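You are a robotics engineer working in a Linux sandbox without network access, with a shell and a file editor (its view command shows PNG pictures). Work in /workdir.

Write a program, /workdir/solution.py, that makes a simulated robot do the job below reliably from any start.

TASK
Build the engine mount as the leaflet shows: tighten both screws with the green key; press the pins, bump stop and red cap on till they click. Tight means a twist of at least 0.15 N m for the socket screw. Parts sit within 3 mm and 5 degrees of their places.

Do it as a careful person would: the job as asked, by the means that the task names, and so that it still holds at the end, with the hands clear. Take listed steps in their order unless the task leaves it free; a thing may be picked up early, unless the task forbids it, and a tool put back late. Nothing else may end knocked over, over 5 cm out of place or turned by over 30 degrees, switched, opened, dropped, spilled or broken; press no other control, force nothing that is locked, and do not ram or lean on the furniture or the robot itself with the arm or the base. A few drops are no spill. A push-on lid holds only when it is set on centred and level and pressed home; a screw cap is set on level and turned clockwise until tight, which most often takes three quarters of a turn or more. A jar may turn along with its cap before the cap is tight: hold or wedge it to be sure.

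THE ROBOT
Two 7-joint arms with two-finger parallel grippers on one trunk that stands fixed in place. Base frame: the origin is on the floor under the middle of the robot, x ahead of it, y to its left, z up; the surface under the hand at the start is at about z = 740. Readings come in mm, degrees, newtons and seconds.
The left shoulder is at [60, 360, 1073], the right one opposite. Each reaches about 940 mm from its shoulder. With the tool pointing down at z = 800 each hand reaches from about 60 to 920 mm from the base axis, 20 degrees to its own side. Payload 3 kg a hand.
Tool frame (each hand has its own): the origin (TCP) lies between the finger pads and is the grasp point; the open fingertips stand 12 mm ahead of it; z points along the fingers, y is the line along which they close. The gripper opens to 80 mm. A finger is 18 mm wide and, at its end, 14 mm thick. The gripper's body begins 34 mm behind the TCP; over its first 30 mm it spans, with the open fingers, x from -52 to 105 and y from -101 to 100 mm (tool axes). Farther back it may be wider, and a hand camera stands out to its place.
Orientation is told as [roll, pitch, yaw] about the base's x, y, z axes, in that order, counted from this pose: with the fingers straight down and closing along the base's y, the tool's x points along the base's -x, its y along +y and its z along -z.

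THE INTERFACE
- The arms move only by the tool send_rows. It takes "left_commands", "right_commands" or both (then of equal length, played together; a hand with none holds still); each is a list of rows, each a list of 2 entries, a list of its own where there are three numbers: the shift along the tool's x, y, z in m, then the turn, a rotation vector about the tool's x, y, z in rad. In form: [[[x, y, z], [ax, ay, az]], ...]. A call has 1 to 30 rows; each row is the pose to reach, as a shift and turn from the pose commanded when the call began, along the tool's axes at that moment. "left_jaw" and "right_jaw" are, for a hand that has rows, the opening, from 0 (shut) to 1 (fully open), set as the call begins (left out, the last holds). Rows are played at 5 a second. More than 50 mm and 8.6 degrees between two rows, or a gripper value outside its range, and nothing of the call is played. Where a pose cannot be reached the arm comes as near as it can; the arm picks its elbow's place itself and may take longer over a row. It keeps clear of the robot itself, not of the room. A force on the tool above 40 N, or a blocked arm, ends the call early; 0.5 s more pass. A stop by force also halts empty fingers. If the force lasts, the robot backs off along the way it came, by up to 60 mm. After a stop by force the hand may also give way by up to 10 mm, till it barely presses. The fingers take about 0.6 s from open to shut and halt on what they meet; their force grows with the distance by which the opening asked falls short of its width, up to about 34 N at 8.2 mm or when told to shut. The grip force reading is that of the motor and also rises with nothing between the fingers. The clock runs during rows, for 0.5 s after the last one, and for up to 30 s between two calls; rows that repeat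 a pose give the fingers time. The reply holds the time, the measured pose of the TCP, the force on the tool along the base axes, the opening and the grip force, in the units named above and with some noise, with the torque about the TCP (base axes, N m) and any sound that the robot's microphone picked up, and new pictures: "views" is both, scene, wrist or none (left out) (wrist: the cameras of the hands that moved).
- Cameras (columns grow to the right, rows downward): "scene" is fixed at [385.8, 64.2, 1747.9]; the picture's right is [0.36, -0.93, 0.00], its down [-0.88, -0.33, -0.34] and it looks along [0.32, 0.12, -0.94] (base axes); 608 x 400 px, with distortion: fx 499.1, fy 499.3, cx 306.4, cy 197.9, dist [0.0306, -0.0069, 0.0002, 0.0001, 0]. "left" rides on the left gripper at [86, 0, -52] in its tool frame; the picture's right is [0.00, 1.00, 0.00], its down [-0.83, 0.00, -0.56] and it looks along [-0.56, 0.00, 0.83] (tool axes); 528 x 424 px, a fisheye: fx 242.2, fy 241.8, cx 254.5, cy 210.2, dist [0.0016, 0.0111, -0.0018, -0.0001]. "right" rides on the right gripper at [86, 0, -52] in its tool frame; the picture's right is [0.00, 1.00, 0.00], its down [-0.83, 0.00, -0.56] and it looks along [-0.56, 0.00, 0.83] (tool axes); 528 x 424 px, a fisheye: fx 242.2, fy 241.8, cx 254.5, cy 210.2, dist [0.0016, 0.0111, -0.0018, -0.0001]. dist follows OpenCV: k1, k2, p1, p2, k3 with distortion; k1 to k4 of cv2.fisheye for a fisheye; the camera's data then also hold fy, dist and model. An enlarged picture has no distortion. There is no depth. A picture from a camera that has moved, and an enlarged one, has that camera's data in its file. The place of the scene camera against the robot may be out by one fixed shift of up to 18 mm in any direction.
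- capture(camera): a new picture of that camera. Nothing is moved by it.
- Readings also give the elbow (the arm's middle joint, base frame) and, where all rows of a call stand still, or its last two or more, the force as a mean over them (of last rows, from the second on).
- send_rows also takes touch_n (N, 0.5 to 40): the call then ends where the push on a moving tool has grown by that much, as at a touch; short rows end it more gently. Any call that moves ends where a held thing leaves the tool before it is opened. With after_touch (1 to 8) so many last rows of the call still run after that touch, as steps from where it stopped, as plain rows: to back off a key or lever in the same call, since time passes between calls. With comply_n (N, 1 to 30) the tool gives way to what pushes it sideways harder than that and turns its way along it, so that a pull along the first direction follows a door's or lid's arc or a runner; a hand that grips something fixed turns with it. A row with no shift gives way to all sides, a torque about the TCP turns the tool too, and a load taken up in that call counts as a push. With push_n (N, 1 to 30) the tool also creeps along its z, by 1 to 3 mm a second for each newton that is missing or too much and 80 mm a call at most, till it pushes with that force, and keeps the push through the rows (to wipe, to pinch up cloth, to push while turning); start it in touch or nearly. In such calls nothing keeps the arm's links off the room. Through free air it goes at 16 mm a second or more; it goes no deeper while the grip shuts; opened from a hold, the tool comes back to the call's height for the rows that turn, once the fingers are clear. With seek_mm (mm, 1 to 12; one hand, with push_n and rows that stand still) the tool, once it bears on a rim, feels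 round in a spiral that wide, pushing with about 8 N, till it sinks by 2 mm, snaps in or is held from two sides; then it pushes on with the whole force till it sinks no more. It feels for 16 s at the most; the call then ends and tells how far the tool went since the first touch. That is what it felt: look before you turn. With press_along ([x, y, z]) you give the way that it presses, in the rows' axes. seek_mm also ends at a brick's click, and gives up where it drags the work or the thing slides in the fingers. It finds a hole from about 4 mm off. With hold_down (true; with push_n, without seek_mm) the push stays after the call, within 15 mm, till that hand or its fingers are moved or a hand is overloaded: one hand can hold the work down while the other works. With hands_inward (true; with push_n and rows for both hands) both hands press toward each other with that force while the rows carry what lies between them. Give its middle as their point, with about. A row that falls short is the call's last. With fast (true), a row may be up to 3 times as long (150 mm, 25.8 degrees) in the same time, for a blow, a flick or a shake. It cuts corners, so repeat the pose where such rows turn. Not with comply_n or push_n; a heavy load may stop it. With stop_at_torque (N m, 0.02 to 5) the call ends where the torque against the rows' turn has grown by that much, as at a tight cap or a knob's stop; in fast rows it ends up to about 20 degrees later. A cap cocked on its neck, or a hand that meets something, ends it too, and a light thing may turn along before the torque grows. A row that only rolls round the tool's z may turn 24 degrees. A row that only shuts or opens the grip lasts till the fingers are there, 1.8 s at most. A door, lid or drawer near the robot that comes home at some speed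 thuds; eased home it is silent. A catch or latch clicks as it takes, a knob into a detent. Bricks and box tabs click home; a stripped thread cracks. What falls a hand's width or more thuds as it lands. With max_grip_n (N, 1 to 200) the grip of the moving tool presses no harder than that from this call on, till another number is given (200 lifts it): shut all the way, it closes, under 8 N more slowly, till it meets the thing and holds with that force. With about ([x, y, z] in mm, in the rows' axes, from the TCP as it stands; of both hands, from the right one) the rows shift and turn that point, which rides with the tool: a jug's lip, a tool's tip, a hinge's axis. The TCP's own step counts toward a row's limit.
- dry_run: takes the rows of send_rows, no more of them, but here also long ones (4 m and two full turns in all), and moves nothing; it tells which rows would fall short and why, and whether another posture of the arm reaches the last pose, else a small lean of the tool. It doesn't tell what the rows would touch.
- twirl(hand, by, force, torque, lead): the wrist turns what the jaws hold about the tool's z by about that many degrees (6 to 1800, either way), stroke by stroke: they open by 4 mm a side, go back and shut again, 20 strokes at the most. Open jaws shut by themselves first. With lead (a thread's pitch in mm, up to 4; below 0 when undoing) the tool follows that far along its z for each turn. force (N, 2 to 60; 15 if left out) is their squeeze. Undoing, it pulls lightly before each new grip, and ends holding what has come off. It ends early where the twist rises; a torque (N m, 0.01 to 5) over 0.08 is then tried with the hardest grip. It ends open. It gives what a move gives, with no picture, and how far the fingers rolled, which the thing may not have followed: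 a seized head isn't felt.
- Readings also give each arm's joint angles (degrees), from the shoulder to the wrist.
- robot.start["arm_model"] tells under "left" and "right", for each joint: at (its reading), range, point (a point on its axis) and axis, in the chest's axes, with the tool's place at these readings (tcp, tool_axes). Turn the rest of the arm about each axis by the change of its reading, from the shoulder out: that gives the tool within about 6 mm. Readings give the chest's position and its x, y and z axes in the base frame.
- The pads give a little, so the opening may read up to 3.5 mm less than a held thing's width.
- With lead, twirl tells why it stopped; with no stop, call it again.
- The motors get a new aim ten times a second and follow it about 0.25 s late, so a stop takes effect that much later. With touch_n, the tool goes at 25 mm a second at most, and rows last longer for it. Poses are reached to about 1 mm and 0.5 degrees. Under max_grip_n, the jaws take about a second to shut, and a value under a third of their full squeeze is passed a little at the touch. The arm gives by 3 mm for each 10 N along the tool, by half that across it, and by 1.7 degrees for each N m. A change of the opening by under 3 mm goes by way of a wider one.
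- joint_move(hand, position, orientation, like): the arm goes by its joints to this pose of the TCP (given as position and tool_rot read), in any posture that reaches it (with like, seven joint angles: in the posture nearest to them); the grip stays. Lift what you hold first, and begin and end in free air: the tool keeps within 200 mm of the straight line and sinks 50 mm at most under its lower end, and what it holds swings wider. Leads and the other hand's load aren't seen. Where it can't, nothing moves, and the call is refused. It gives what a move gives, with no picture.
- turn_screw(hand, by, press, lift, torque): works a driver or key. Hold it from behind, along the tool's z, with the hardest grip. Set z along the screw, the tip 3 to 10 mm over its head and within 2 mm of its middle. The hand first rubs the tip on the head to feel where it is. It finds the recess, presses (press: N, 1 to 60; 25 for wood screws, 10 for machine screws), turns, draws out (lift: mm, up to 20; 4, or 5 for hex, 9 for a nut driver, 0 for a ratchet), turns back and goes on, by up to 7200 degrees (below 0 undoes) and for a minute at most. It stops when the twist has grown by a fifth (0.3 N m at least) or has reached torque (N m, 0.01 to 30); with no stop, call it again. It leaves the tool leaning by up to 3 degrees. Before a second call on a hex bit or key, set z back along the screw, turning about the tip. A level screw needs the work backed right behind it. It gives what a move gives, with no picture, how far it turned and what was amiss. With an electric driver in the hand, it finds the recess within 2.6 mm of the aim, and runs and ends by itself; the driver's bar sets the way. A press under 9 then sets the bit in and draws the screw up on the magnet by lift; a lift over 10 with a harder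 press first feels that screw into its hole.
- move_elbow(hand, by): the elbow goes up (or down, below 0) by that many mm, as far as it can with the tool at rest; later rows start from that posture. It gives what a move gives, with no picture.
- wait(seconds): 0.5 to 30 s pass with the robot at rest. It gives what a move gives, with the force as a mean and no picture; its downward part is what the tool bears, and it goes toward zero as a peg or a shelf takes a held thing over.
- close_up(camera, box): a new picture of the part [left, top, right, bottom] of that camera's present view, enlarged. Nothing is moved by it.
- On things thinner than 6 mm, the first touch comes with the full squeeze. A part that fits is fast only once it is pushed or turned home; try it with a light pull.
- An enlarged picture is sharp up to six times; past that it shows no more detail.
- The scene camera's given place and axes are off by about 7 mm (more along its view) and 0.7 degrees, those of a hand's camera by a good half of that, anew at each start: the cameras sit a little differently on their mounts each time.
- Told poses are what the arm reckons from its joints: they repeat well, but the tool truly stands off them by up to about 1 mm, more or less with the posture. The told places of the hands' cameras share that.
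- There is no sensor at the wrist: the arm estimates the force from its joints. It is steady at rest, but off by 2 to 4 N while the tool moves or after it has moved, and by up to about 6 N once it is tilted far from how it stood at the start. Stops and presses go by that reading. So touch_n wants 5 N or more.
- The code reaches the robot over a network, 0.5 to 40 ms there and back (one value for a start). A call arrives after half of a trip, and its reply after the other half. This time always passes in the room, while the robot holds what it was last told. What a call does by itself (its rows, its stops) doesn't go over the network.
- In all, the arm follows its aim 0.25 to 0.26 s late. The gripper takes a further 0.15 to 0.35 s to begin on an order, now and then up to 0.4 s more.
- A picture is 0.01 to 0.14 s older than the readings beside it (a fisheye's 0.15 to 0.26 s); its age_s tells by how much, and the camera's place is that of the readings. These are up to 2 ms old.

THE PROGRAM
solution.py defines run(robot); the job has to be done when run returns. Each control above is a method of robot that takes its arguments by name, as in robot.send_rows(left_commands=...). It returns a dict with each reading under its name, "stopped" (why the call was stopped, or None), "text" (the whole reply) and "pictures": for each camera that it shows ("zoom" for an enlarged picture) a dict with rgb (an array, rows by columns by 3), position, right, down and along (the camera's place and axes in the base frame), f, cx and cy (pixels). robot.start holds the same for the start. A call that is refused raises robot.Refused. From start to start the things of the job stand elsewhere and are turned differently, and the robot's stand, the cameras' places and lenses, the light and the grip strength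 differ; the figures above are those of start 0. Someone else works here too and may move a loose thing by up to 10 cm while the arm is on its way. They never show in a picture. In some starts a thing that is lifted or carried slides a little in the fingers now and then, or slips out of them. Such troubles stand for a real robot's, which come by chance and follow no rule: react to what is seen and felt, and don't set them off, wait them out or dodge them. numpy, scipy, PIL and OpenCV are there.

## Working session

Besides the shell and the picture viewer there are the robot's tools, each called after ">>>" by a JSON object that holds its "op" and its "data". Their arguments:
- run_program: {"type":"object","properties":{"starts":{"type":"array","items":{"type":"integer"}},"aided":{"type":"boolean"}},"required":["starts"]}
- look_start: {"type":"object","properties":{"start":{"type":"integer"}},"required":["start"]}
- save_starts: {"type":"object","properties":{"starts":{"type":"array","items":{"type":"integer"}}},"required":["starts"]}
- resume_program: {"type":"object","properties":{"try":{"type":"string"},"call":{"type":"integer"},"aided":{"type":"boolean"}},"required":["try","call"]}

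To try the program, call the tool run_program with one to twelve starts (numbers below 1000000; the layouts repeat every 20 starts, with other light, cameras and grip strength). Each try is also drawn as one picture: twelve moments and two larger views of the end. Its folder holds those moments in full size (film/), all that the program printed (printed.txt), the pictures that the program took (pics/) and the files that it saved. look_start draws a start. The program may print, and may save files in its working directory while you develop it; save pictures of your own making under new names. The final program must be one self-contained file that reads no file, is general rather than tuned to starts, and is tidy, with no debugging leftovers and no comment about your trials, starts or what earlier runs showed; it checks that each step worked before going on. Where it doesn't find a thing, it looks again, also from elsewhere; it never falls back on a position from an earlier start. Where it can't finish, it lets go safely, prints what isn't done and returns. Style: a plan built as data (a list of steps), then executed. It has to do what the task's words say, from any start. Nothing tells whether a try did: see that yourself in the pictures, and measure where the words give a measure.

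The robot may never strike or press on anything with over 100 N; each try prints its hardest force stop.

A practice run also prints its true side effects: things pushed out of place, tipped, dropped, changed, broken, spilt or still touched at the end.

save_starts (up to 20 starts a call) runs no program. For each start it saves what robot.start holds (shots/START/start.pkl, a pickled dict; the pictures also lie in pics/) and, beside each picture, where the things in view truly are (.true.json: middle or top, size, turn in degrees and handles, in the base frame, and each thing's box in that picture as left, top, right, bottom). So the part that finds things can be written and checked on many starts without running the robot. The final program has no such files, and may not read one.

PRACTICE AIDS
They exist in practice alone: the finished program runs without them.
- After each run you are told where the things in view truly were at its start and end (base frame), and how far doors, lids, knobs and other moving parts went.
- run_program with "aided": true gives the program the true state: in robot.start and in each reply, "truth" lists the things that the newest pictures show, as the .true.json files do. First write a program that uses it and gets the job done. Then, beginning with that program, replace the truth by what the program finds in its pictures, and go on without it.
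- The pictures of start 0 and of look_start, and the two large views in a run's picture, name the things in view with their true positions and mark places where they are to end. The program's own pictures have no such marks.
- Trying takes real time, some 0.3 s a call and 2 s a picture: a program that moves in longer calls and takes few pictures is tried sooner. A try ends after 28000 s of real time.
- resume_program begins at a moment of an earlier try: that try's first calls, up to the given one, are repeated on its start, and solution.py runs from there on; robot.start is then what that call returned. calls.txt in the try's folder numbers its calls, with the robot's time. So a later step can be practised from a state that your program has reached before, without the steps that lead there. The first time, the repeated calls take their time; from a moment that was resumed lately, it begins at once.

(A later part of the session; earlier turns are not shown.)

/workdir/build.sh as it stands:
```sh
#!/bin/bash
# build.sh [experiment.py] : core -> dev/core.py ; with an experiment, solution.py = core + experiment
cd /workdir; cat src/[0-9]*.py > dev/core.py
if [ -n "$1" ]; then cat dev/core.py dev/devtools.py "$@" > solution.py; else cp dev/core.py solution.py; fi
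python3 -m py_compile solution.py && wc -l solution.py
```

```bash
cd /workdir; sed -n 1,360p src/60_job.py
```

```text
# ---------------------------------------------------------------- the job

@dataclass(eq=False)
class Seat:
    """Where a part goes, in the fixture's frame.

    marks show the way, as (shape, place from the seat). The part goes in by depth, finish brings it home, and the
    fingers let it go so far short of its seat. inner shows the seat itself where the mark is only its mouth.
    """
    name: str
    kind: Kind
    place: np.ndarray
    marks: list
    depth: float
    finish: object
    short: float = 0
    inner: object = None


class Job:
    def __init__(self, robot):
        self.robot, self.hands = robot, {side: Hand(robot, side) for side in SHOULDER}
        self.bench, self.fitted, self.empty_holes = Bench([]), {}, []
        self.fixture = self.tray = self.stand = self.key = self.key_home = None

    def loose(self, *kinds):
        return [thing for thing in self.bench.things if thing.kind in kinds and thing not in self.fitted.values()]

    def holder(self, thing):
        return next((hand for hand in self.hands.values() if hand.load is thing), None)

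    # ------------------------------------------------------------ moving about

    def park(self, hand):
        home = np.array([430, np.sign(SHOULDER[hand.side][1]) * 460, 1040, 180, 0])
        if np.linalg.norm(hand.aim - home[:3]) > 3:
            try:
                self.sweep(hand, home, TABLE + 160)
            except Trouble:
                hand.move(at_height(hand.tcp, home[2]))
                hand.untangle(home[:3])

    def sweep(self, hand, goal, height, **options):
        """Goes up to a height if the hand is lower, and over to (x, y, z, heading, lean)."""
        if hand.aim[2] < height - 1 and hand.move(at_height(hand.aim, height), step=25):
            raise Trouble("the hand was stopped on its way up")
        if hand.follow(route(hand.side, hand.stance, goal, hand.load is not None), **options):
            raise Trouble("the hand was stopped on its way")
        if np.linalg.norm(hand.tcp - hand.aim) > 2.5:
            note("OFF AIM", goal, hand.tcp - hand.aim, rotation_vector(hand.axes @ hand.aim_axes.T), hand=hand, text=True)
        if "out of reach" not in hand.reply["text"]:
            hand.recentre()
        elif np.linalg.norm(hand.tcp - hand.aim) > 4:
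            raise Trouble("the arm doesn't reach that far")

    def travel(self, hand, tcp, heading, lean, height=TABLE + 140, **options):
        """Brings a hand over a place, with the other one out of its way, and down to it."""
        for other in self.hands.values():
            if other is not hand:
                self.park(other)
        self.sweep(hand, [*tcp[:2], max(tcp[2], height), heading, lean], height, **options)
        if tcp[2] < height and hand.move(tcp, step=20, touch_n=15):
            raise Trouble("the hand was stopped on its way down")

    def look_down_on(self, hand, point, heading, lean, reach=14):
        """A picture of a point from as nearly overhead as the empty hand gets, turned little from this heading."""
        share, turn, tilt = np.array(list(itertools.product((1, 0.8, 0.6, 0.3, 0), range(-90, 91, 15), (0, 10, 20, 30)))).T
        aside = (tool_axes(heading + turn, tilt) @ hand.camera_place) * [1, 1, 0]
        tcps = at_height(point, max(TABLE + 140, point[2] + 45)) - share[:, None] * aside
        cost = (np.abs(turn) + np.abs(tilt - lean)) / 100 - 1.5 * share - 3 * np.minimum(ease(hand.side, tcps, heading + turn, tilt), 0.8)
        best = cost.argmin()
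        self.travel(hand, tcps[best], heading + turn[best], tilt[best], opening=80)
        return hand.look(point + reach * CUBE)

    # ------------------------------------------------------------ looking round

    def overview(self):
        """Pictures of the whole table by each hand."""
        pictures = {}
        for side, hand in self.hands.items():
            pictures[side] = []
            for y in np.sign(SHOULDER[side][1]) * np.array([470, 280, 90]):
                self.travel(hand, np.array([700, y, 1010]), 180, 0, opening=80, rest=2)
                pictures[side].append(hand.look([[x, y + dy, TABLE] for x in (560, 950) for dy in (-190, 190)]))
            if hand.table_tint is None:
                hand.table_tint = np.median([tint(picture.rgb) for picture in pictures[side]], axis=(0, 1, 2))
        return pictures

    def corrected(self, pictures):
        return [Picture(picture.data, self.hands[side].mount, picture.blocks, self.hands[side].table_tint)
                for side in pictures for picture in pictures[side]]

    def calibrate(self, hand, fixture):
        """Finds how the camera sits on the hand, and where the fingers truly meet."""
        offset = fixture.position - SHOULDER[hand.side]
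        inward, way = bearing(offset) + 180, np.sign(SHOULDER[hand.side][1])
        pictures = []
        for turn, lean, back, aside in ((0, -15, 70, 0), (-70, 0, 90, 70), (0, 10, 150, 0), (0, 0, 70, -110),
                                        (80, 0, 70, -60), (150, 12, 70, 0)):
            reach = min(np.hypot(*offset[:2]) - back, 790 - back)
            tcp = at_height(SHOULDER[hand.side] + spin(inward + 180) @ [reach, way * aside, 0], 935)
            self.travel(hand, tcp, inward - way * turn, lean, rest=2)
            pictures.append(hand.look(Thing(FIXTURE, fixture).frame(6)))
        hand.mount = fit_camera(pictures, fixture)
        hand.grip(0)
        picture = hand.look(hand.tool.outward(14 * CUBE))
        picture.blocks = []
        pose = search(finger_shape, picture, [hand.tool], grid([0, 4, 0], 0.2, hand.axes), 0.3)
        pose, share = refine(finger_shape, [picture], pose, [0, 2, 0, 0, 0, 0], 0.5)
        hand.finger_offset = hand.tool.inward(pose.position) * (share > 0.35)
        note("fingers", hand.finger_offset, share)
        hand.grip(80)

    def find(self, kind, pictures, count, base=0.0, bearing_one_of=None):
        """The likeliest things of a kind that stand free of the known ones, and under one of these points if any."""
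        rated = []
        free = ((pose, likeness) for pose, likeness in candidates(kind, pictures, 0.35, base)
                if all(thing.clearance(pose.position[None])[0] > 0 for thing in self.bench.things)
                and (bearing_one_of is None or Thing(kind, pose).clearance(bearing_one_of).min() <= 0))
        for pose, likeness in itertools.islice(free, 60):
            pose, share = fit_standing(kind, pictures, pose)
            rated = sorted([*rated, (np.sqrt(likeness) * share, Thing(kind, pose))], key=lambda entry: -entry[0])
            if len(rated) >= count and rated[count - 1][0] > 0.8 * np.sqrt(likeness):
                break
        note("found", kind.name, len(rated), *(f"{rating:.2f}{thing.pose.position[:2]}" for rating, thing in rated[:count + 1]))
        things = [thing for rating, thing in rated[:count] if rating > 0.25]
        self.bench.things += things
        return things

    def set_out(self):
        """Calibrates both hands on the fixture, and finds the workplace and all parts."""
        overview = self.overview()
        rough, _ = next(candidates(FIXTURE, self.corrected(overview), 0.4), (None, 0))
        if rough is None:
            raise Trouble("the fixture is not in sight")
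        for hand in reversed(self.hands.values()):
            self.calibrate(hand, rough)
        pictures = self.corrected(overview)
        self.bench.things = []
        stops = np.reshape([pose.position - UP for pose, _ in candidates(STOP, pictures, 0.35, 16)], (-1, 3))
        found = [self.find(FIXTURE, pictures, 1), len(stops) and self.find(TRAY, pictures, 1, 0, stops),
                 self.find(KEY, pictures, 1, 4)]
        if not all(found):
            raise Trouble("the fixture, the tray or the key is not in sight")
        self.fixture, self.tray, self.key = (things[0] for things in found)
        label = [sum(picture.shows("yellow", self.fixture.pose.outward([[[x, 0, 20]]])).sum() for picture in pictures)
                 for x in (-22, 22)]
        self.fixture.pose = self.fixture.pose.spun(180 * (label[1] > label[0]))
        self.stand = Thing(STAND, fit_standing(STAND, pictures, self.key.pose.at(-4 * UP))[0])
        self.key_home = Pose(self.stand.pose.outward(4 * UP), self.key.pose.axes)
        self.survey(pictures)

    def wanted(self, kind):
        """How many parts of a kind are still to be fitted."""
        return sum(seat.kind is kind and seat.name not in self.fitted for seat in SEATS)

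    def survey(self, pictures=None):
        """Finds the parts that are not fitted yet, and what else is on the table."""
        pictures = pictures or self.corrected(self.overview())
        self.bench.things = [self.fixture, self.tray, self.stand, self.key, *self.fitted.values()]
        for kind in (ARM, PLATE, RING, BUSH, CAP):
            if self.wanted(kind):
                self.find(kind, pictures, self.wanted(kind))
        if self.wanted(STOP):
            self.survey_tray()
        self.bench.clutter, self.bench.bare = clutter_map(pictures, self.bench.things)
        note("clutter", bench=self.bench)

    def survey_tray(self):
        hand = self.hands["left" if self.tray.pose.position[1] > 0 else "right"]
        pictures = []
        for ahead in (75, 5):
            self.travel(hand, at_height(self.tray.pose.position + [ahead, 0, 0], 885), 180, 0, rest=2)
            pictures.append(hand.look(self.tray.frame(0)[:8], self.tray.blocks(-0.5)))
        holes = [self.tray.pose.at(hole) for hole in TRAY_HOLES]
        for kind in filter(self.wanted, (STOP, SCREW, PIN)):
            fits = sorted(((*fit_standing(kind, pictures, hole), hole) for hole in holes), key=lambda entry: -entry[1])
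            note("tray", kind.name, *(f"{share:.2f}{pose.position[:2]}" for pose, share, hole in fits[:3]))
            for pose, share, hole in fits[:self.wanted(kind)]:
                if share > 0.25:
                    self.bench.things.append(Thing(kind, pose))
                    holes = [other for other in holes if other is not hole]

    # ------------------------------------------------------------ taking things and setting them down

    def grasp(self, thing, stance):
        """Looks at a thing from close by, grips it and measures how it lies in the fingers."""
        hand, kind, grip = self.hands[stance.side], thing.kind, stance.grip

        def holding_point(pose, heading):
            axes = tool_axes(heading, stance.lean)
            corner = (axes @ [-8.8, 0, 12]) * [1, 1, 0] * (stance.lean > 36 and not kind.period)
            return pose.outward(grip.point(stance.lean)) - axes @ hand.finger_offset - corner

        above = holding_point(thing.pose, stance.heading) + 40 * UP
        self.travel(hand, above, stance.heading, stance.lean, travel_height(kind, grip, stance.lean), opening=grip.width + 8)
        hiding = self.bench.hiding(thing.pose.position, [thing])
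        picture = hand.look(thing.frame(7), hiding)
        pose, share = fit_leaning(kind, picture, thing.pose) if kind is KEY else fit_standing(kind, [picture], thing.pose, 5)
        note("pick", kind.name, stance, pose.position, pose.position - thing.pose.position, share, pose.tilt, show=(picture, kind.shape, pose))
        if agreement(kind.shape, picture, pose) < 0.4:
            raise Trouble(f"the {kind.name} is no longer where it was")
        heading = stance.heading + wrap(pose.yaw - thing.pose.yaw)
        thing.pose = Pose(pose.position, spin(pose.yaw if kind.period else heading))
        tcp = holding_point(pose, heading)
        hand.move(at_height(tcp, above[2] - 10), heading)
        if hand.move(tcp, step=5, touch_n=10) and hand.tcp[2] > tcp[2] + 2.5:
            raise Trouble(f"the fingers met something beside the {kind.name}")
        hand.load, hand.hold, hand.held = thing, grip, hand.tool.relative(thing.pose)
        hand.grip(0, 5)
        note("gripped", hand=hand)
        if not hand.holds():
            hand.load = None
            hand.grip(grip.width + 8)
            raise Trouble(f"the fingers missed the {kind.name}")
        if pose.tilt > 2:
            hand.move(holding_point(thing.pose, heading), step=4)
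            hand.held = hand.tool.relative(thing.pose)
        hand.held.position[1] += hand.finger_offset[1] - hand.held.outward(grip.point(stance.lean))[1]
        if kind is not KEY:
            sighting = Sighting(hand, hiding)
            pose, share = sighting.shifted(3)
            note("reference", sighting.pivot.inward(pose.position), share, show=(sighting.picture, sighting.shape, pose), state=hand)
            if share > 0.35:
                sighting.accept(pose)

    def pick(self, thing, stance):
        """Grips a thing and draws it free."""
        hand = self.hands[stance.side]
        self.grasp(thing, stance)
        way_out = self.way_out(thing)
        if way_out.any() and hand.move(hand.aim + way_out, step=5):
            raise Trouble(f"the {thing.kind.name} didn't come free")

    def way_out(self, thing):
        """The shift that draws a thing out of its hole, or from under what overhangs it."""
        if thing.pose.position[2] > TABLE + 1:
            return (STAND_TOP if thing.kind is KEY else thing.kind.peg) * UP
        roofs, shifts = [self.key, *self.fitted.values()], grid([32, 32, 0], 4)
        shifts = shifts[np.linalg.norm(shifts, axis=1).argsort()]
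        room = np.min([other.clearance(thing.rim() + shifts[:, None]) for other in roofs], axis=(0, 2))
        shift = shifts[(room > 2).argmax()]
        return shift + UP * shift.any()

    def check_load(self, hand):
        """Measures how the held thing lies in the fingers; tells whether it has slid."""
        if not hand.holds():
            raise Trouble(f"the {hand.load.kind.name} slipped out of the fingers")
        if hand.load.kind is KEY:
            return self.check_key(hand)
        sighting = Sighting(hand)
        (firm, firm_share), (sunk, sunk_share), (swung, swung_share) = sighting.shifted(1.2), sighting.sunk(), sighting.swung()
        pose = firm
        if swung_share > max(firm_share, sunk_share) + 0.25:
            pose = swung
        elif sunk.position[2] < firm.position[2] - 1.6 and sunk_share > firm_share - 0.03:
            pose = sunk
        change = sighting.pivot.relative(pose)
        note("in hand", "SLID" * (pose is not firm), change.position, rotation_vector(change.axes), firm_share, sunk_share, swung_share, show=(sighting.picture, sighting.shape, pose), state=hand)
        sighting.accept(pose)
        return pose is not firm

    def check_key(self, hand):
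        """Measures how the key hangs in the fingers, from beside its place if the tip doesn't stand out there."""
        before, start, fits = hand.load_pose, hand.aim, []
        for aside in hand.asides:
            if aside or fits:
                hand.move(start + aside * hand.axes[:, 1], step=6)
            picture = hand.look(Thing(KEY, hand.load_pose).frame(12))
            pose, share = fit_hanging_key(picture, hand.load_pose, hand.heading)
            note("in hand", aside, (pose.position - hand.load_pose.position) @ spin(hand.heading), pose.tilt, share, show=(picture, key_shape, pose), state=hand)
            fits.append((share, aside, hand.tool.relative(pose)))
            if share > 0.8:
                break
        share, aside, held = max(fits, key=lambda fit: fit[0])
        hand.asides.sort(key=lambda other: other != aside)
        if share > 0.45:
            hand.held = held
        return hand.load_pose.tilt > before.tilt + 4

    def stance_for_load(self, hand, goal, heading, sweep=0):
        """The heading and lean with which the held thing is set upright at its goal, near this heading if it may."""
        kind, thing = hand.load.kind, Thing(hand.load.kind, goal)
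        lean, headings = hand.upright_lean, heading + np.arange(-360, 361, 10)
        if kind.period:
            turn = goal.yaw - bearing(tool_axes(heading, lean) @ hand.held.axes[:, 0])
            period = 360 if kind is KEY else kind.period
            headings = heading + wrap(turn, period) + period * np.arange(-2, 3)
        worths = rate(self.bench, hand.side, thing, hand.tcp_for(goal.position, headings, lean), headings, lean,
                      hand.hold.width + 5, [hand.load], sweep)
        if not worths.any():
            raise Trouble(f"the {kind.name} can't be set there as it lies in the fingers")
        return headings[np.where(worths > 0, worths - np.abs(headings - heading) / 60, -np.inf).argmax()], lean

    def bring(self, hand, goal, heading, above, sweep=0):
        """Carries the held thing to so far above its goal, upright and lined up."""
        height, lean = travel_height(hand.load.kind, hand.hold, hand.lean), hand.lean
        for _ in range(4):
            self.travel(hand, hand.tcp_for(goal.position + (above + 15) * UP, heading, lean), heading, lean, height)
            slid = self.check_load(hand)
            before = heading
            heading, lean = self.stance_for_load(hand, goal, heading, sweep)
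            if not slid and abs(heading - before) < 15:
                break
        if hand.move(hand.tcp_for(goal.position + above * UP, heading, lean), heading, lean, step=6, turn=3, touch_n=12):
            raise Trouble(f"the {hand.load.kind.name} was stopped on its way down")

    def let_go(self, hand):
        """Opens the fingers as far as there is room, and draws them up."""
        hand.load.pose = Pose(hand.load_pose.position, spin(hand.load_pose.yaw))
        roomy = [opening for opening in hand.hold.width + np.array([8, 11, 14])
                 if self.bench.clearance(hand.tool.outward(hand_points(opening)), [hand.load]).min() > 1.5]
        hand.grip(max(roomy, default=hand.hold.width + 5))
        note("let go", hand=hand)
        hand.load = None
        if hand.move(hand.aim + 45 * UP, step=6):
            raise Trouble("the fingers caught on their way up")

    def set_down(self, hand, goal, heading):
        """Sets the held thing on the table, or into the hole that it stands in."""
        thing = hand.load
        self.bring(hand, goal, heading, (STAND_TOP - 4 if thing.kind is KEY else thing.kind.peg) + 3)
        self.slide_home(hand, goal, beyond=6)
        self.let_go(hand)
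        if thing.kind is not KEY:
            thing.pose.position[2] = goal.position[2]

    def carry(self, transfer):
        note("carry", transfer.thing.kind.name, transfer.worth, transfer.goal.position, transfer.pick, transfer.place)
        self.pick(transfer.thing, transfer.pick)
        self.set_down(self.hands[transfer.pick.side], transfer.goal, transfer.place.heading)

    def move_aside(self, thing):
        """Moves a part to a free spot in front of the fixture, or the key to an empty hole; tells whether there was a way."""
        spots = self.bench.free_spots(thing, (thing.pose.position + self.fixture.pose.position) / 2 - [120, 0, 0])
        if thing is self.key:
            spots = [Pose(hole - SCREW.peg * UP, thing.pose.axes) for hole in self.empty_holes]
        transfer = best_stopover(self.bench, thing, ways_to_take(self.bench, thing), spots)
        if transfer.thing:
            self.carry(transfer)
        return transfer.thing is not None

    def make_room(self):
        """Moves aside the parts that the finished mount would hem in."""
        mount = [Thing(seat.kind, self.fixture.pose.at(seat.place)) for seat in SEATS if seat.kind in (ARM, PIN, STOP)]
        for thing in self.loose(RING, PLATE, CAP):
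            if mount[0].clearance(thing.rim()).min() < 110:
                later = replace(self.bench, things=self.bench.things + mount[:None if thing.kind is CAP else 1])
                worth = max((pick.worth for pick in ways_to_take(later, thing, self.loose(ARM)).values()), default=0)
                note("room", thing.kind.name, thing.pose.position, worth, mount[0].clearance(thing.rim()).min())
                if worth < 0.5 or mount[0].clearance(thing.rim()).min() < 3:
                    self.move_aside(thing)

    # ------------------------------------------------------------ fitting parts

    def choose(self, kind, goal, places):
        """The transfer of a loose part to its seat, nearest part first; parts are moved first if there is no good one."""
        for _ in range(4):
```

```bash
cd /workdir; sed -n 360,700p src/60_job.py; cat dev/full.py dev/devtools.py dev/lg.sh
```

```text
        for _ in range(4):
            loose = sorted(self.loose(kind), key=lambda thing: np.linalg.norm(thing.pose.position - goal.position))
            if not loose:
                raise Trouble(f"no {kind.name} is in sight")
            picks = {thing: ways_to_take(self.bench, thing) for thing in loose}
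            direct = [best_transfer(thing, goal, picks[thing], places) for thing in loose]
            best = max(direct, key=lambda transfer: min(transfer.worth, 0.4))
            note("choose", kind.name, *(transfer.worth for transfer in direct), best.pick, best.place)
            if best.worth >= 0.4 or (kind.peg and best.thing):
                return best
            stopovers = [best_stopover(self.bench, thing, picks[thing], self.bench.free_spots(thing, goal.position - [130, 0, 0]), places)
                         for thing in loose if not kind.peg]
            stopover = max(stopovers, key=lambda transfer: transfer.worth, default=Transfer())
            if stopover.worth > best.worth + 0.25:
                self.carry(stopover)
            elif best.thing:
                return best
            elif not any(self.move_aside(other) for thing in loose for other in self.loose(RING, BUSH, ARM, PLATE, CAP) + [self.key]
                         if other is not thing and other.clearance(thing.rim()).min() < 90
                         and ways_to_take(self.bench, thing, [other])):
                break
        raise Trouble(f"the hands find no way to bring a {kind.name} to its seat")

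    def sight(self, hand, seat, goal, stance):
        """Where a seat's mouth and the seat itself are, by its marks."""
        places, shifts = [], []
        for shape, place in seat.marks:
            mark = goal.at(place)
            picture = self.look_down_on(hand, mark.position, stance.heading, stance.lean)
            pose = search(shape, picture, [mark], grid([7, 7, 0], 0.4), 0.5)
            pose, share = refine(shape, [picture], pose, [3, 3, 0, 0, 0, 0], 0.8)
            note("sight", pose.position, pose.position - mark.position, share, show=(picture, shape, pose))
            if share < 0.3:
                raise Trouble(f"the seat for the {seat.kind.name} doesn't show")
            places.append(mark.position)
            shifts.append(pose.position - mark.position)
        turn = wrap(bearing(np.diff(np.add(places, shifts), axis=0)) - bearing(np.diff(places, axis=0))).sum()
        mouth = Pose(goal.position + np.mean(shifts, axis=0), spin(goal.yaw + turn))
        if seat.inner:
            pose = search(seat.inner, picture, [goal], grid([1.5, 1.5, 0], 0.15), 0.25)
            pose, share = refine(seat.inner, [picture], pose, [2, 2, 0, 0, 0, 0], 0.3)
            note("inner", pose.position - goal.position, share, show=(picture, seat.inner, pose))
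            return mouth, pose if share > 0.4 else goal
        return mouth, mouth

    def height_above(self, hand, seat, goal, thing):
        """How far above its seat a part shows."""
        kind, middle = seat.kind, goal.at(seat.depth / 2 * UP)
        frame = np.vstack([Thing(kind, pose).frame(4) for pose in (goal, goal.at(seat.depth * UP))])
        picture = hand.look(frame, self.bench.hiding(goal.position, [thing]))
        pose = search(kind.shape, picture, [middle], grid([0.6, 0.6, seat.depth / 2 + 2], 0.6), 0.8)
        upright = Pose(at_height(goal.position, pose.position[2]), goal.axes)
        pose, _ = refine(kind.shape, [picture], pose, [0.1, 0.1, 3, 0, 0, kind.period > 0], 1.0, upright)
        note("placed", pose.position - goal.position, agreement(kind.shape, picture, pose, 0.8), show=(picture, kind.shape, pose))
        if agreement(kind.shape, picture, pose, 0.8) < 0.3:
            raise Trouble(f"the {kind.name} doesn't show on its seat")
        return pose.position[2] - goal.position[2]

    def fit(self, seat):
        """Brings a part to its seat and home."""
        if seat.name in self.fitted:
            return
        kind, goal = seat.kind, self.fixture.pose.at(seat.place)
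        sweep = THREAD_SWEEP * (kind is SCREW)
        places = stances(self.bench, Thing(kind, goal.at(seat.short * UP)), 2.5, period=kind.period, sweep=sweep)
        transfer = self.choose(kind, goal, places)
        hand, thing = self.hands[transfer.pick.side], transfer.thing
        mouth, goal = self.sight(hand, seat, goal, transfer.place)
        self.pick(thing, transfer.pick)
        origin = thing.pose.position
        self.bring(hand, mouth.at(seat.short * UP), transfer.place.heading, seat.depth - seat.short + 3, sweep)
        for _ in range(3):
            seat.finish(self, hand, goal.at(seat.short * UP))
            stance = replace(transfer.place, heading=hand.heading)
            self.let_go(hand)
            height = 0 if kind.peg else self.height_above(hand, seat, goal, thing)
            if height < seat.short + 3:
                thing.pose = goal.at(seat.short * UP * (kind is SCREW))
                self.fitted[seat.name] = thing
                self.empty_holes += [origin] * (kind.peg > 0)
                return
            thing.pose.position = goal.outward(height * UP)
            self.grasp(thing, stance)
        raise Trouble(f"the {kind.name} doesn't stay down")

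    def slide_home(self, hand, goal, beyond=1.5):
        """Lowers the held thing all the way, feeling for the way in wherever it sticks."""
        for attempt in range(5):
            hand.lower(goal.position - beyond * UP, 8, straight=attempt > 0)
            if hand.load_pose.position[2] < goal.position[2] + 1.8:
                return
            hand.feel_in(9 + 2 * attempt, 3 + attempt // 2)
        raise Trouble(f"the {hand.load.kind.name} doesn't go down")

    def press_home(self, hand, goal):
        """Presses the held part in till it clicks."""
        hand.sounds.clear()
        hand.lower(goal.position, 8)
        if hand.load_pose.position[2] > goal.position[2] + 6:
            hand.feel_in(9)
        for force, beyond in ((25, 10), (36, 18)):
            if "snap" not in hand.sounds:
                hand.lower(goal.position - beyond * UP, force, straight=True)
        if "snap" not in hand.sounds:
            raise Trouble(f"the {hand.load.kind.name} didn't click")
        hand.move(hand.tcp)

    def start_thread(self, hand, goal):
        """Sets the held screw into its post and turns it with the fingers till a light pull shows that it has caught."""
        heading = hand.heading
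        hand.lower(goal.position + 2 * UP, 8, straight=True)
        if hand.load_pose.position[2] > goal.position[2] + 3.5:
            hand.feel_in(8)
        hand.move(hand.tcp_for(goal.position + 2 * UP))
        for attempt in range(4):
            hand.lower(goal.position - 5 * UP, 7, straight=True)
            if hand.load_pose.position[2] > goal.position[2] + 1.2:
                hand.feel_in(8)
            resting = hand.load_pose.position
            hand.turn_load(resting - (2 + attempt) * UP, np.linspace(heading, heading - THREAD_SWEEP, 5))
            pressed = hand.tcp
            hand.move(pressed + 4 * UP, step=3, rest=2)
            note("pull", hand.tcp - pressed, resting - goal.position, hand=hand)
            if hand.tcp[2] < pressed[2] + 1.8:
                hand.move(pressed)
                return
            hand.turn_load(resting + UP, np.linspace(heading - THREAD_SWEEP, heading, 5))
        raise Trouble("the screw's thread doesn't catch")

    # ------------------------------------------------------------ the key

    def take_key(self):
        """Takes the key so that it has long strokes over both screws."""
        screws = [thing for thing in self.fitted.values() if thing.kind is SCREW]

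        def rating(stance):
            ranges = [stroke_range(stance.side, screw.pose.outward((HANDLE + 2) * UP), stance.lean) for screw in screws]
            strokes = [(high - low - 9) // 60 + min(comfort, 1.5) for low, high, comfort in ranges]
            return min(strokes, default=0) + min(stance.worth, 0.6)

        stance = max(ways_to_take(self.bench, self.key).values(), key=rating, default=None)
        if stance is None:
            raise Trouble("the hands find no way to take the key")
        self.pick(self.key, stance)
        return self.hands[stance.side]

    def sight_socket(self, hand, screw, bore):
        """Measures where a screw's head is and how its socket stands; bore is where the screw comes to sit."""
        picture = hand.look(screw.frame(7))
        for start, reach in ((screw.pose.position, [3, 3, 0]), (bore + 4 * UP, [1.2, 1.2, 4.5])):
            pose = search(head_shape, picture, [Pose(start)], grid(reach, 0.3), 0.4)
            pose, _ = refine(head_shape, [picture], pose, [2, 2, 0, 0, 0, 0], 0.6)
            share = agreement(head_shape, picture, pose)
            note("socket", pose.position, pose.position - bore, share, wrap(socket_turn(picture, pose.outward(8 * UP)) - screw.pose.yaw, 60), show=(picture, head_shape, pose))
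            if share > 0.35 and np.linalg.norm((pose.position - bore)[:2]) < 3.5:
                screw.pose = Pose(pose.position, spin(socket_turn(picture, pose.outward(8 * UP))))
                return
        raise Trouble("the screw's head doesn't show")

    def enter_socket(self, hand, screw, bore, high, misses):
        """Sets the key into a screw's socket, at a heading that leaves a long stroke; tells whether it went in."""
        def matching():
            return high - (high - hand.heading - screw.pose.yaw + hand.load_pose.yaw + 90) % 60

        hand.turn_load(screw.pose.outward(25 * UP), np.linspace(hand.heading, matching(), 9), step=6, turn=8)
        hand.recentre()
        self.check_load(hand)
        if misses:
            hand.turn_load(screw.pose.outward(25 * UP), [hand.heading], step=6)
            self.sight_socket(hand, screw, bore)
        top, heading, lean = screw.pose.outward(8 * UP), matching(), hand.upright_lean
        hand.move(hand.tcp_for(top + 4 * UP, heading, lean), heading, lean, step=5, turn=5, rest=2)
        hand.recentre()
        hand.lower(top - (SOCKET_DEPTH + 2.5) * UP, 7, step=4)
        if misses > 1 and hand.load_pose.position[2] > top[2] - 3:
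            hand.feel_in(8)
        return abs(hand.load_pose.position[2] - top[2] + SOCKET_DEPTH + 0.5) < 3

    def draw_key(self, hand):
        """Takes the twist off the key and draws it straight up, rocking it if it sticks."""
        tip = hand.load_pose.position
        for turn in (5, -3, 6, -3):
            hand.turn_load(hand.load_pose.position, [hand.heading + turn])
            if not hand.move(hand.tcp_for(tip + 9 * UP), step=4, touch_n=14):
                return
            note("STUCK", hand.load_pose.position - tip, hand=hand)
        raise Trouble("the key sticks in the socket")

    def tighten(self, seat):
        """Turns a screw down with the key, stroke by stroke, till it is seated and the twist has risen twice running."""
        hand = self.holder(self.key) or self.take_key()
        screw, bore = self.fitted[seat.name], self.fixture.pose.outward(seat.place)
        _, high, _ = stroke_range(hand.side, screw.pose.outward((HANDLE + 2) * UP), hand.lean)
        self.travel(hand, hand.tcp_for(screw.pose.outward(25 * UP), high - 30), high - 30, hand.lean,
                    travel_height(KEY, hand.hold, hand.lean))
        self.sight_socket(hand, screw, bore)
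        misses = 0
        for _ in range(70):
            low, high, _ = stroke_range(hand.side, screw.pose.outward((HANDLE + 2) * UP), hand.lean)
            if not self.enter_socket(hand, screw, bore, high, misses):
                misses += 1
                note("MISS", misses, hand.load_pose.position - screw.pose.position)
                self.draw_key(hand)
                if misses > 6:
                    raise Trouble("the key doesn't go into the socket")
                continue
            misses, first, start = 0, hand.heading, hand.load_pose.position
            axis = at_height(screw.pose.position, start[2])
            tight = hand.turn_load(axis - 1.5 * UP, np.linspace(first, low, 13), stop_at_torque=0.35)
            end = hand.load_pose.position
            height = screw.pose.position[2] - THREAD_PITCH * max(first - hand.heading - 6, 0) / 360
            height += 0.3 * (end[2] + SOCKET_DEPTH - 8 - height)
            note("stroke", tight, first, hand.heading, hand.lean, start - axis, end - axis, end[2] + SOCKET_DEPTH - 8, height, hand.reading("moment"), hand.force)
            tight = tight and hand.turn_load(end - UP, hand.heading - np.arange(2, 25, 2), turn=2, stop_at_torque=0.4)
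            screw.pose = Pose(at_height(axis, max(height, bore[2] - 0.5)), spin(hand.load_pose.yaw + 96))
            self.draw_key(hand)
            if tight and height < bore[2] + 2.2:
                note("tight", height - bore[2], hand=hand)
                return
        raise Trouble("the screw doesn't come tight")

    def return_key(self):
        """Sets the key into its stand as it stood, unless it is there."""
        if self.holder(self.key):
            self.put_back(self.holder(self.key), self.key_home)
        elif np.linalg.norm(self.key.pose.position - self.key_home.position) > 8:
            places = stances(self.bench, Thing(KEY, self.key_home), 2.5, [self.key])
            transfer = best_transfer(self.key, self.key_home, ways_to_take(self.bench, self.key), places)
            if not transfer.thing:
                raise Trouble("the hands find no way to bring the key to its stand")
            self.carry(transfer)

    # ------------------------------------------------------------ when something goes wrong

    def put_back(self, hand, goal=None):
        """Sets the held thing down at a goal, or else where it came from."""
        goal = goal or hand.load.pose
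        heading, _ = self.stance_for_load(hand, goal, bearing(goal.position - SHOULDER[hand.side]) + 180)
        self.set_down(hand, goal, heading)

    def recover(self):
        """Empties the hands and looks at the table anew."""
        for hand in self.hands.values():
            if hand.holds():
                self.put_back(hand)
            hand.load = None
        if self.stand:
            self.survey()

    def carry_out(self, step):
        """Does a step, and tries again after any trouble; tells whether it is done."""
        for attempt in range(5):
            try:
                if attempt:
                    self.recover()
                step.action(self, *step.arguments)
                return True
            except (Trouble, self.robot.Refused) as trouble:
                print(f"{step.name}: {trouble}")
                note("TROUBLE", trouble)
        return False

    def withdraw(self):
        """Lets go of anything that is still held, and takes the hands away."""
        for hand in self.hands.values():
            with contextlib.suppress(Trouble, self.robot.Refused):
                if hand.holds():
                    self.put_back(hand)
                self.park(hand)


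# ---------------------------------------------------------------- the plan

@dataclass
class Step:
    name: str
    action: object
    arguments: tuple = ()


def on_each_post(name, kind, height, short=0.0):
    rise = POST_TOP - height
    return [Seat(f"{name} {number}", kind, post + height * UP, [(post_shape, rise * UP)], rise, Job.slide_home, short)
            for number, post in enumerate(POSTS, 1)]


def on_both_posts(kind, height):
    marks = [(post_shape, post + (POST_TOP - height) * UP) for post in POSTS]
    return Seat(kind.name, kind, height * UP, marks, POST_TOP - height, Job.slide_home)


def in_deck(name, kind, hole):
    return Seat(name, kind, hole + 30 * UP, [(hole_shape, 0 * UP)], kind.peg, Job.press_home)


THREAD_SWEEP = 30
UNDER_ARM = [*on_each_post("lower ring", RING, 20, short=6), *on_each_post("bush", BUSH, 30)]
STACK = [on_both_posts(ARM, 30), *on_each_post("upper ring", RING, 62), on_both_posts(PLATE, POST_TOP)]
SCREWS = [Seat(f"screw {number}", SCREW, post + (POST_TOP + 5) * UP, [(hole_shape, 0 * UP)], SCREW.peg, Job.start_thread, 7, bore_shape)
          for number, post in enumerate(POSTS, 1)]
ON_DECK = [*(in_deck(f"pin {number}", PIN, hole) for number, hole in enumerate(PIN_HOLES, 1)),
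           in_deck(STOP.name, STOP, STOP_HOLE), Seat(CAP.name, CAP, STUD + 30 * UP, [(stud_shape, 16 * UP)], 16, Job.press_home)]
SEATS = UNDER_ARM + STACK + SCREWS + ON_DECK

PLAN = [
    Step("find the parts", Job.set_out),
    *(Step(f"fit the {seat.name}", Job.fit, (seat,)) for seat in UNDER_ARM),
    Step("make room for the cast arm", Job.make_room),
    *(Step(f"fit the {seat.name}", Job.fit, (seat,)) for seat in STACK + SCREWS),
    *(Step(f"tighten {seat.name}", Job.tighten, (seat,)) for seat in SCREWS),
    Step("put the key back", Job.return_key),
    *(Step(f"press on the {seat.name}", Job.fit, (seat,)) for seat in ON_DECK),
    Step("leave the key in its stand", Job.return_key),
]


def run(robot):
    job, steps = Job(robot), list(PLAN)
    while steps and job.carry_out(steps[0]):
        steps.pop(0)
    job.withdraw()
    print("not done: " + "; ".join(step.name for step in steps) if steps else "the engine mount is built")
def run(robot):
    steps(Job(Counted(robot)))


import pickle, time
np.set_printoptions(precision=2, suppress=True, linewidth=200)
def rep(h, tag=''):
    L=h.reply
    extra={k:v for k,v in L.items() if k not in('text','pictures','time_s','truth','chest position','chest axes') and not k.startswith(('left_','right_')) and v and 'allow' not in k}
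    print(f"{tag} {h.side[0]} t={L['time_s']} p={h.tcp} e={np.round(h.tcp-h.aim,1)} r={np.round(Rotation.from_matrix(h.axes@h.aim_axes.T).as_rotvec(degrees=True),1)} F={h.force} M={h.reading('moment')} w={h.width} g={h.reading('finger_force')} q={np.round(h.reading('joint angles')).astype(int)}",extra or '')
def go(h,p,c,t,**kw):
    return h.follow(route(h.side,[*h.aim,h.heading,h.lean],[*p,c,t],False),**kw)
def things(r):
    t=r['truth']
    return t['things'] if isinstance(t,dict) else t
def cube(p,r): return np.array(p)+np.array(list(itertools.product([-1,1],repeat=3)))*r
def snap(pic,name,shape=None,pose=None,gain=1.3):
    im=np.clip(pic.rgb[:,:,::-1]*gain,0,255).astype(np.uint8).copy()
    if shape is not None:
        e=visible_edges(shape,pic,pose)
        for u,v in pic.project(pose.outward(e[:,:3])): cv2.circle(im,(int(u*16),int(v*16)),12,(0,0,255),-1,cv2.LINE_AA,4)
    cv2.imwrite(name+'.png',im)
import os, sys, io, traceback
SHOWN=[0]; NCALL=[0]; NPIC=[0]; TRUTH=[None]
def fmt(a):
    if isinstance(a,(float,np.floating)): return f'{a:.2f}'
    if isinstance(a,Stance): return f'<{a.side[0]} c{a.heading:.0f} t{a.lean} w{a.grip.width} tip{a.grip.tip} turn{a.grip.turn} {a.worth:.2f}>'
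    return str(a)
def flat(p): return (p.position,p.axes)
TRUE_NAME={'ring':'ring','bush':'bush','cast arm':'mount arm','plate':'plate','screw':'screw','pin':'pin','bump stop':'bump','cap':'cap','key':'key'}
def middle(kind,pose): return pose.outward([-24.5*(kind is ARM),0,(kind.height-kind.peg)/2])
def note(*a,show=None,hand=None,text=False,bench=None,state=None):
    s=' '.join(fmt(x) for x in a)
    if show is not None:
        SHOWN[0]+=1; p=show[0]; s+=f' #{SHOWN[0]}'
        rec=dict(n=SHOWN[0],tag=a[0],pic=NPIC[0]-1,call=NCALL[0],data={k:v for k,v in p.data.items() if k!='rgb'},cam=(p.position,p.axes),blocks=[(flat(b[0]),b[1],b[2]) for b in p.blocks],
                 tint=p.table_tint,pose=flat(show[2]),edges=show[2].outward(visible_edges(show[1],p,show[2])[:,:3]).astype(np.float32),truth=TRUTH[0])
        if state is not None:
            h=state; k=h.load.kind; rec.update(kind=k.name,tool=flat(h.tool),held=flat(h.held),grip=k.grips.index(h.hold),heading=h.heading,lean=h.lean,width=h.width,side=h.side,finger_offset=h.finger_offset)
            m=middle(k,h.load_pose); T=[t for t in TRUTH[0] or [] if TRUE_NAME[k.name] in t['name'] and 'centre' in t]
            if T:
                t=min(T,key=lambda t:np.linalg.norm(t['centre']-m)); s+=f" TRUE {(t['centre']-m)@spin(h.heading)} tilt {t.get('tilt')} vs {h.load_pose.tilt:.0f}"
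        pickle.dump(rec,open('looks.pkl','ab'))
    if hand is not None:
        L=hand.reply; extra={k:v for k,v in L.items() if k not in('text','pictures','time_s','truth','chest position','chest axes','stopped') and not k.startswith(('left_','right_')) and v and 'allow' not in k}
        s+=f" | p={hand.tcp} F={hand.force} M={hand.reading('moment')} w={hand.width} q={np.round(hand.reading('joint angles')).astype(int)} "+' '.join(f'{k[:30]}: {str(v)[:(400 if text else 40)]}' for k,v in extra.items())
    if bench is not None:
        im=np.dstack([np.clip(bench.clutter*2,0,255),bench.bare*90,np.max([t.clearance(CELLS)<=0 for t in bench.things],axis=0)*255]).astype(np.uint8)
        SHOWN[0]+=1; cv2.imwrite(f'v{SHOWN[0]:03d}_map.png',im[::-1,::-1])
    open('log.txt','a').write(f'[{NCALL[0]}] '+s+'\n')
class Counted:
    def __init__(s,r): s.r=r; s.start=r.start; s.Refused=r.Refused
    def __getattr__(s,n):
        f=getattr(s.r,n)
        def g(**k):
            NCALL[0]+=1; r=f(**k)
            if n=='close_up': NPIC[0]+=1; TRUTH[0]=things(r) if r.get('truth') else None
            for key in r:
                if ('sound' in key or 'hear' in key) and r[key]: note('SOUND',key,r[key])
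            st=r.get('stopped')
            if st and not any(w in st for w in ('as much as was asked','bears again','amount asked')): note('STOP',st)
            return r
        return g
KINDS={k.name:k for k in (FIXTURE,TRAY,STAND,KEY,RING,BUSH,ARM,PLATE,SCREW,PIN,STOP,CAP)}
def save(job,name):
    def plain(o,memo):
        if isinstance(o,Kind): return ('@kind',o.name)
        if isinstance(o,Counted): return ('@robot',)
        if type(o).__name__ in ('Job','Hand','Thing','Pose','Bench','Grip','Stance'):
            if id(o) not in memo:
                memo[id(o)]=m=['@obj',type(o).__name__,None]; m[2]={k:plain(v,memo) for k,v in o.__dict__.items()}
            return memo[id(o)]
        if isinstance(o,dict): return {k:plain(v,memo) for k,v in o.items() if k!='pictures'}
        if isinstance(o,list): return [plain(v,memo) for v in o]
        return o
    pickle.dump((plain(job,{}),NCALL[0]),open(name,'wb'))
def restore(name,robot):
    memo={}
    def real(o):
        if isinstance(o,tuple) and len(o) and isinstance(o[0],str) and o[0]=='@kind': return KINDS[o[1]]
        if isinstance(o,tuple) and len(o) and isinstance(o[0],str) and o[0]=='@robot': return robot
        if isinstance(o,list) and len(o) and isinstance(o[0],str) and o[0]=='@obj':
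            if id(o) not in memo:
                memo[id(o)]=x=object.__new__(globals()[o[1]]); x.__dict__.update({k:real(v) for k,v in o[2].items()})
            return memo[id(o)]
        if isinstance(o,dict): return {k:real(v) for k,v in o.items()}
        if isinstance(o,list): return [real(v) for v in o]
        return o
    j,NCALL[0]=pickle.load(open(name,'rb')); return real(j)
def steps(job,first=0,last=99):
    for i,step in list(enumerate(PLAN))[first:last]:
        if i: save(job,f'state{i}.pkl')
        note('== STEP',i,step.name,'t',max(h.reply['time_s'] for h in job.hands.values()),'cpu',round(time.process_time()),time.strftime('%H:%M:%S'))
        try:
            if not job.carry_out(step): print('FAILED',i,step.name); note('FAILED'); break
        except Exception:
            note(traceback.format_exc()); print(traceback.format_exc()[-600:]); return
    else: save(job,f'state{i+1}.pkl')
    if last==99: job.withdraw()
    note('== END')
#!/bin/bash
# lg.sh run pattern : compact log
grep -v -e "clutter" -e "gripped" /workdir/runs/$1/log.txt | sed -e 's/ q=\[[^]]*\]//; s/ M=\[[^]]*\]//; s/stopped in row.*//; s/  */ /g; s/\[ /[/g; s/ \]/]/g' | cut -c1-${2:-170}
```

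```bash
cd /workdir; cp -r src bak/src_e; ./build.sh dev/full.py
```

```text
1919 solution.py
```

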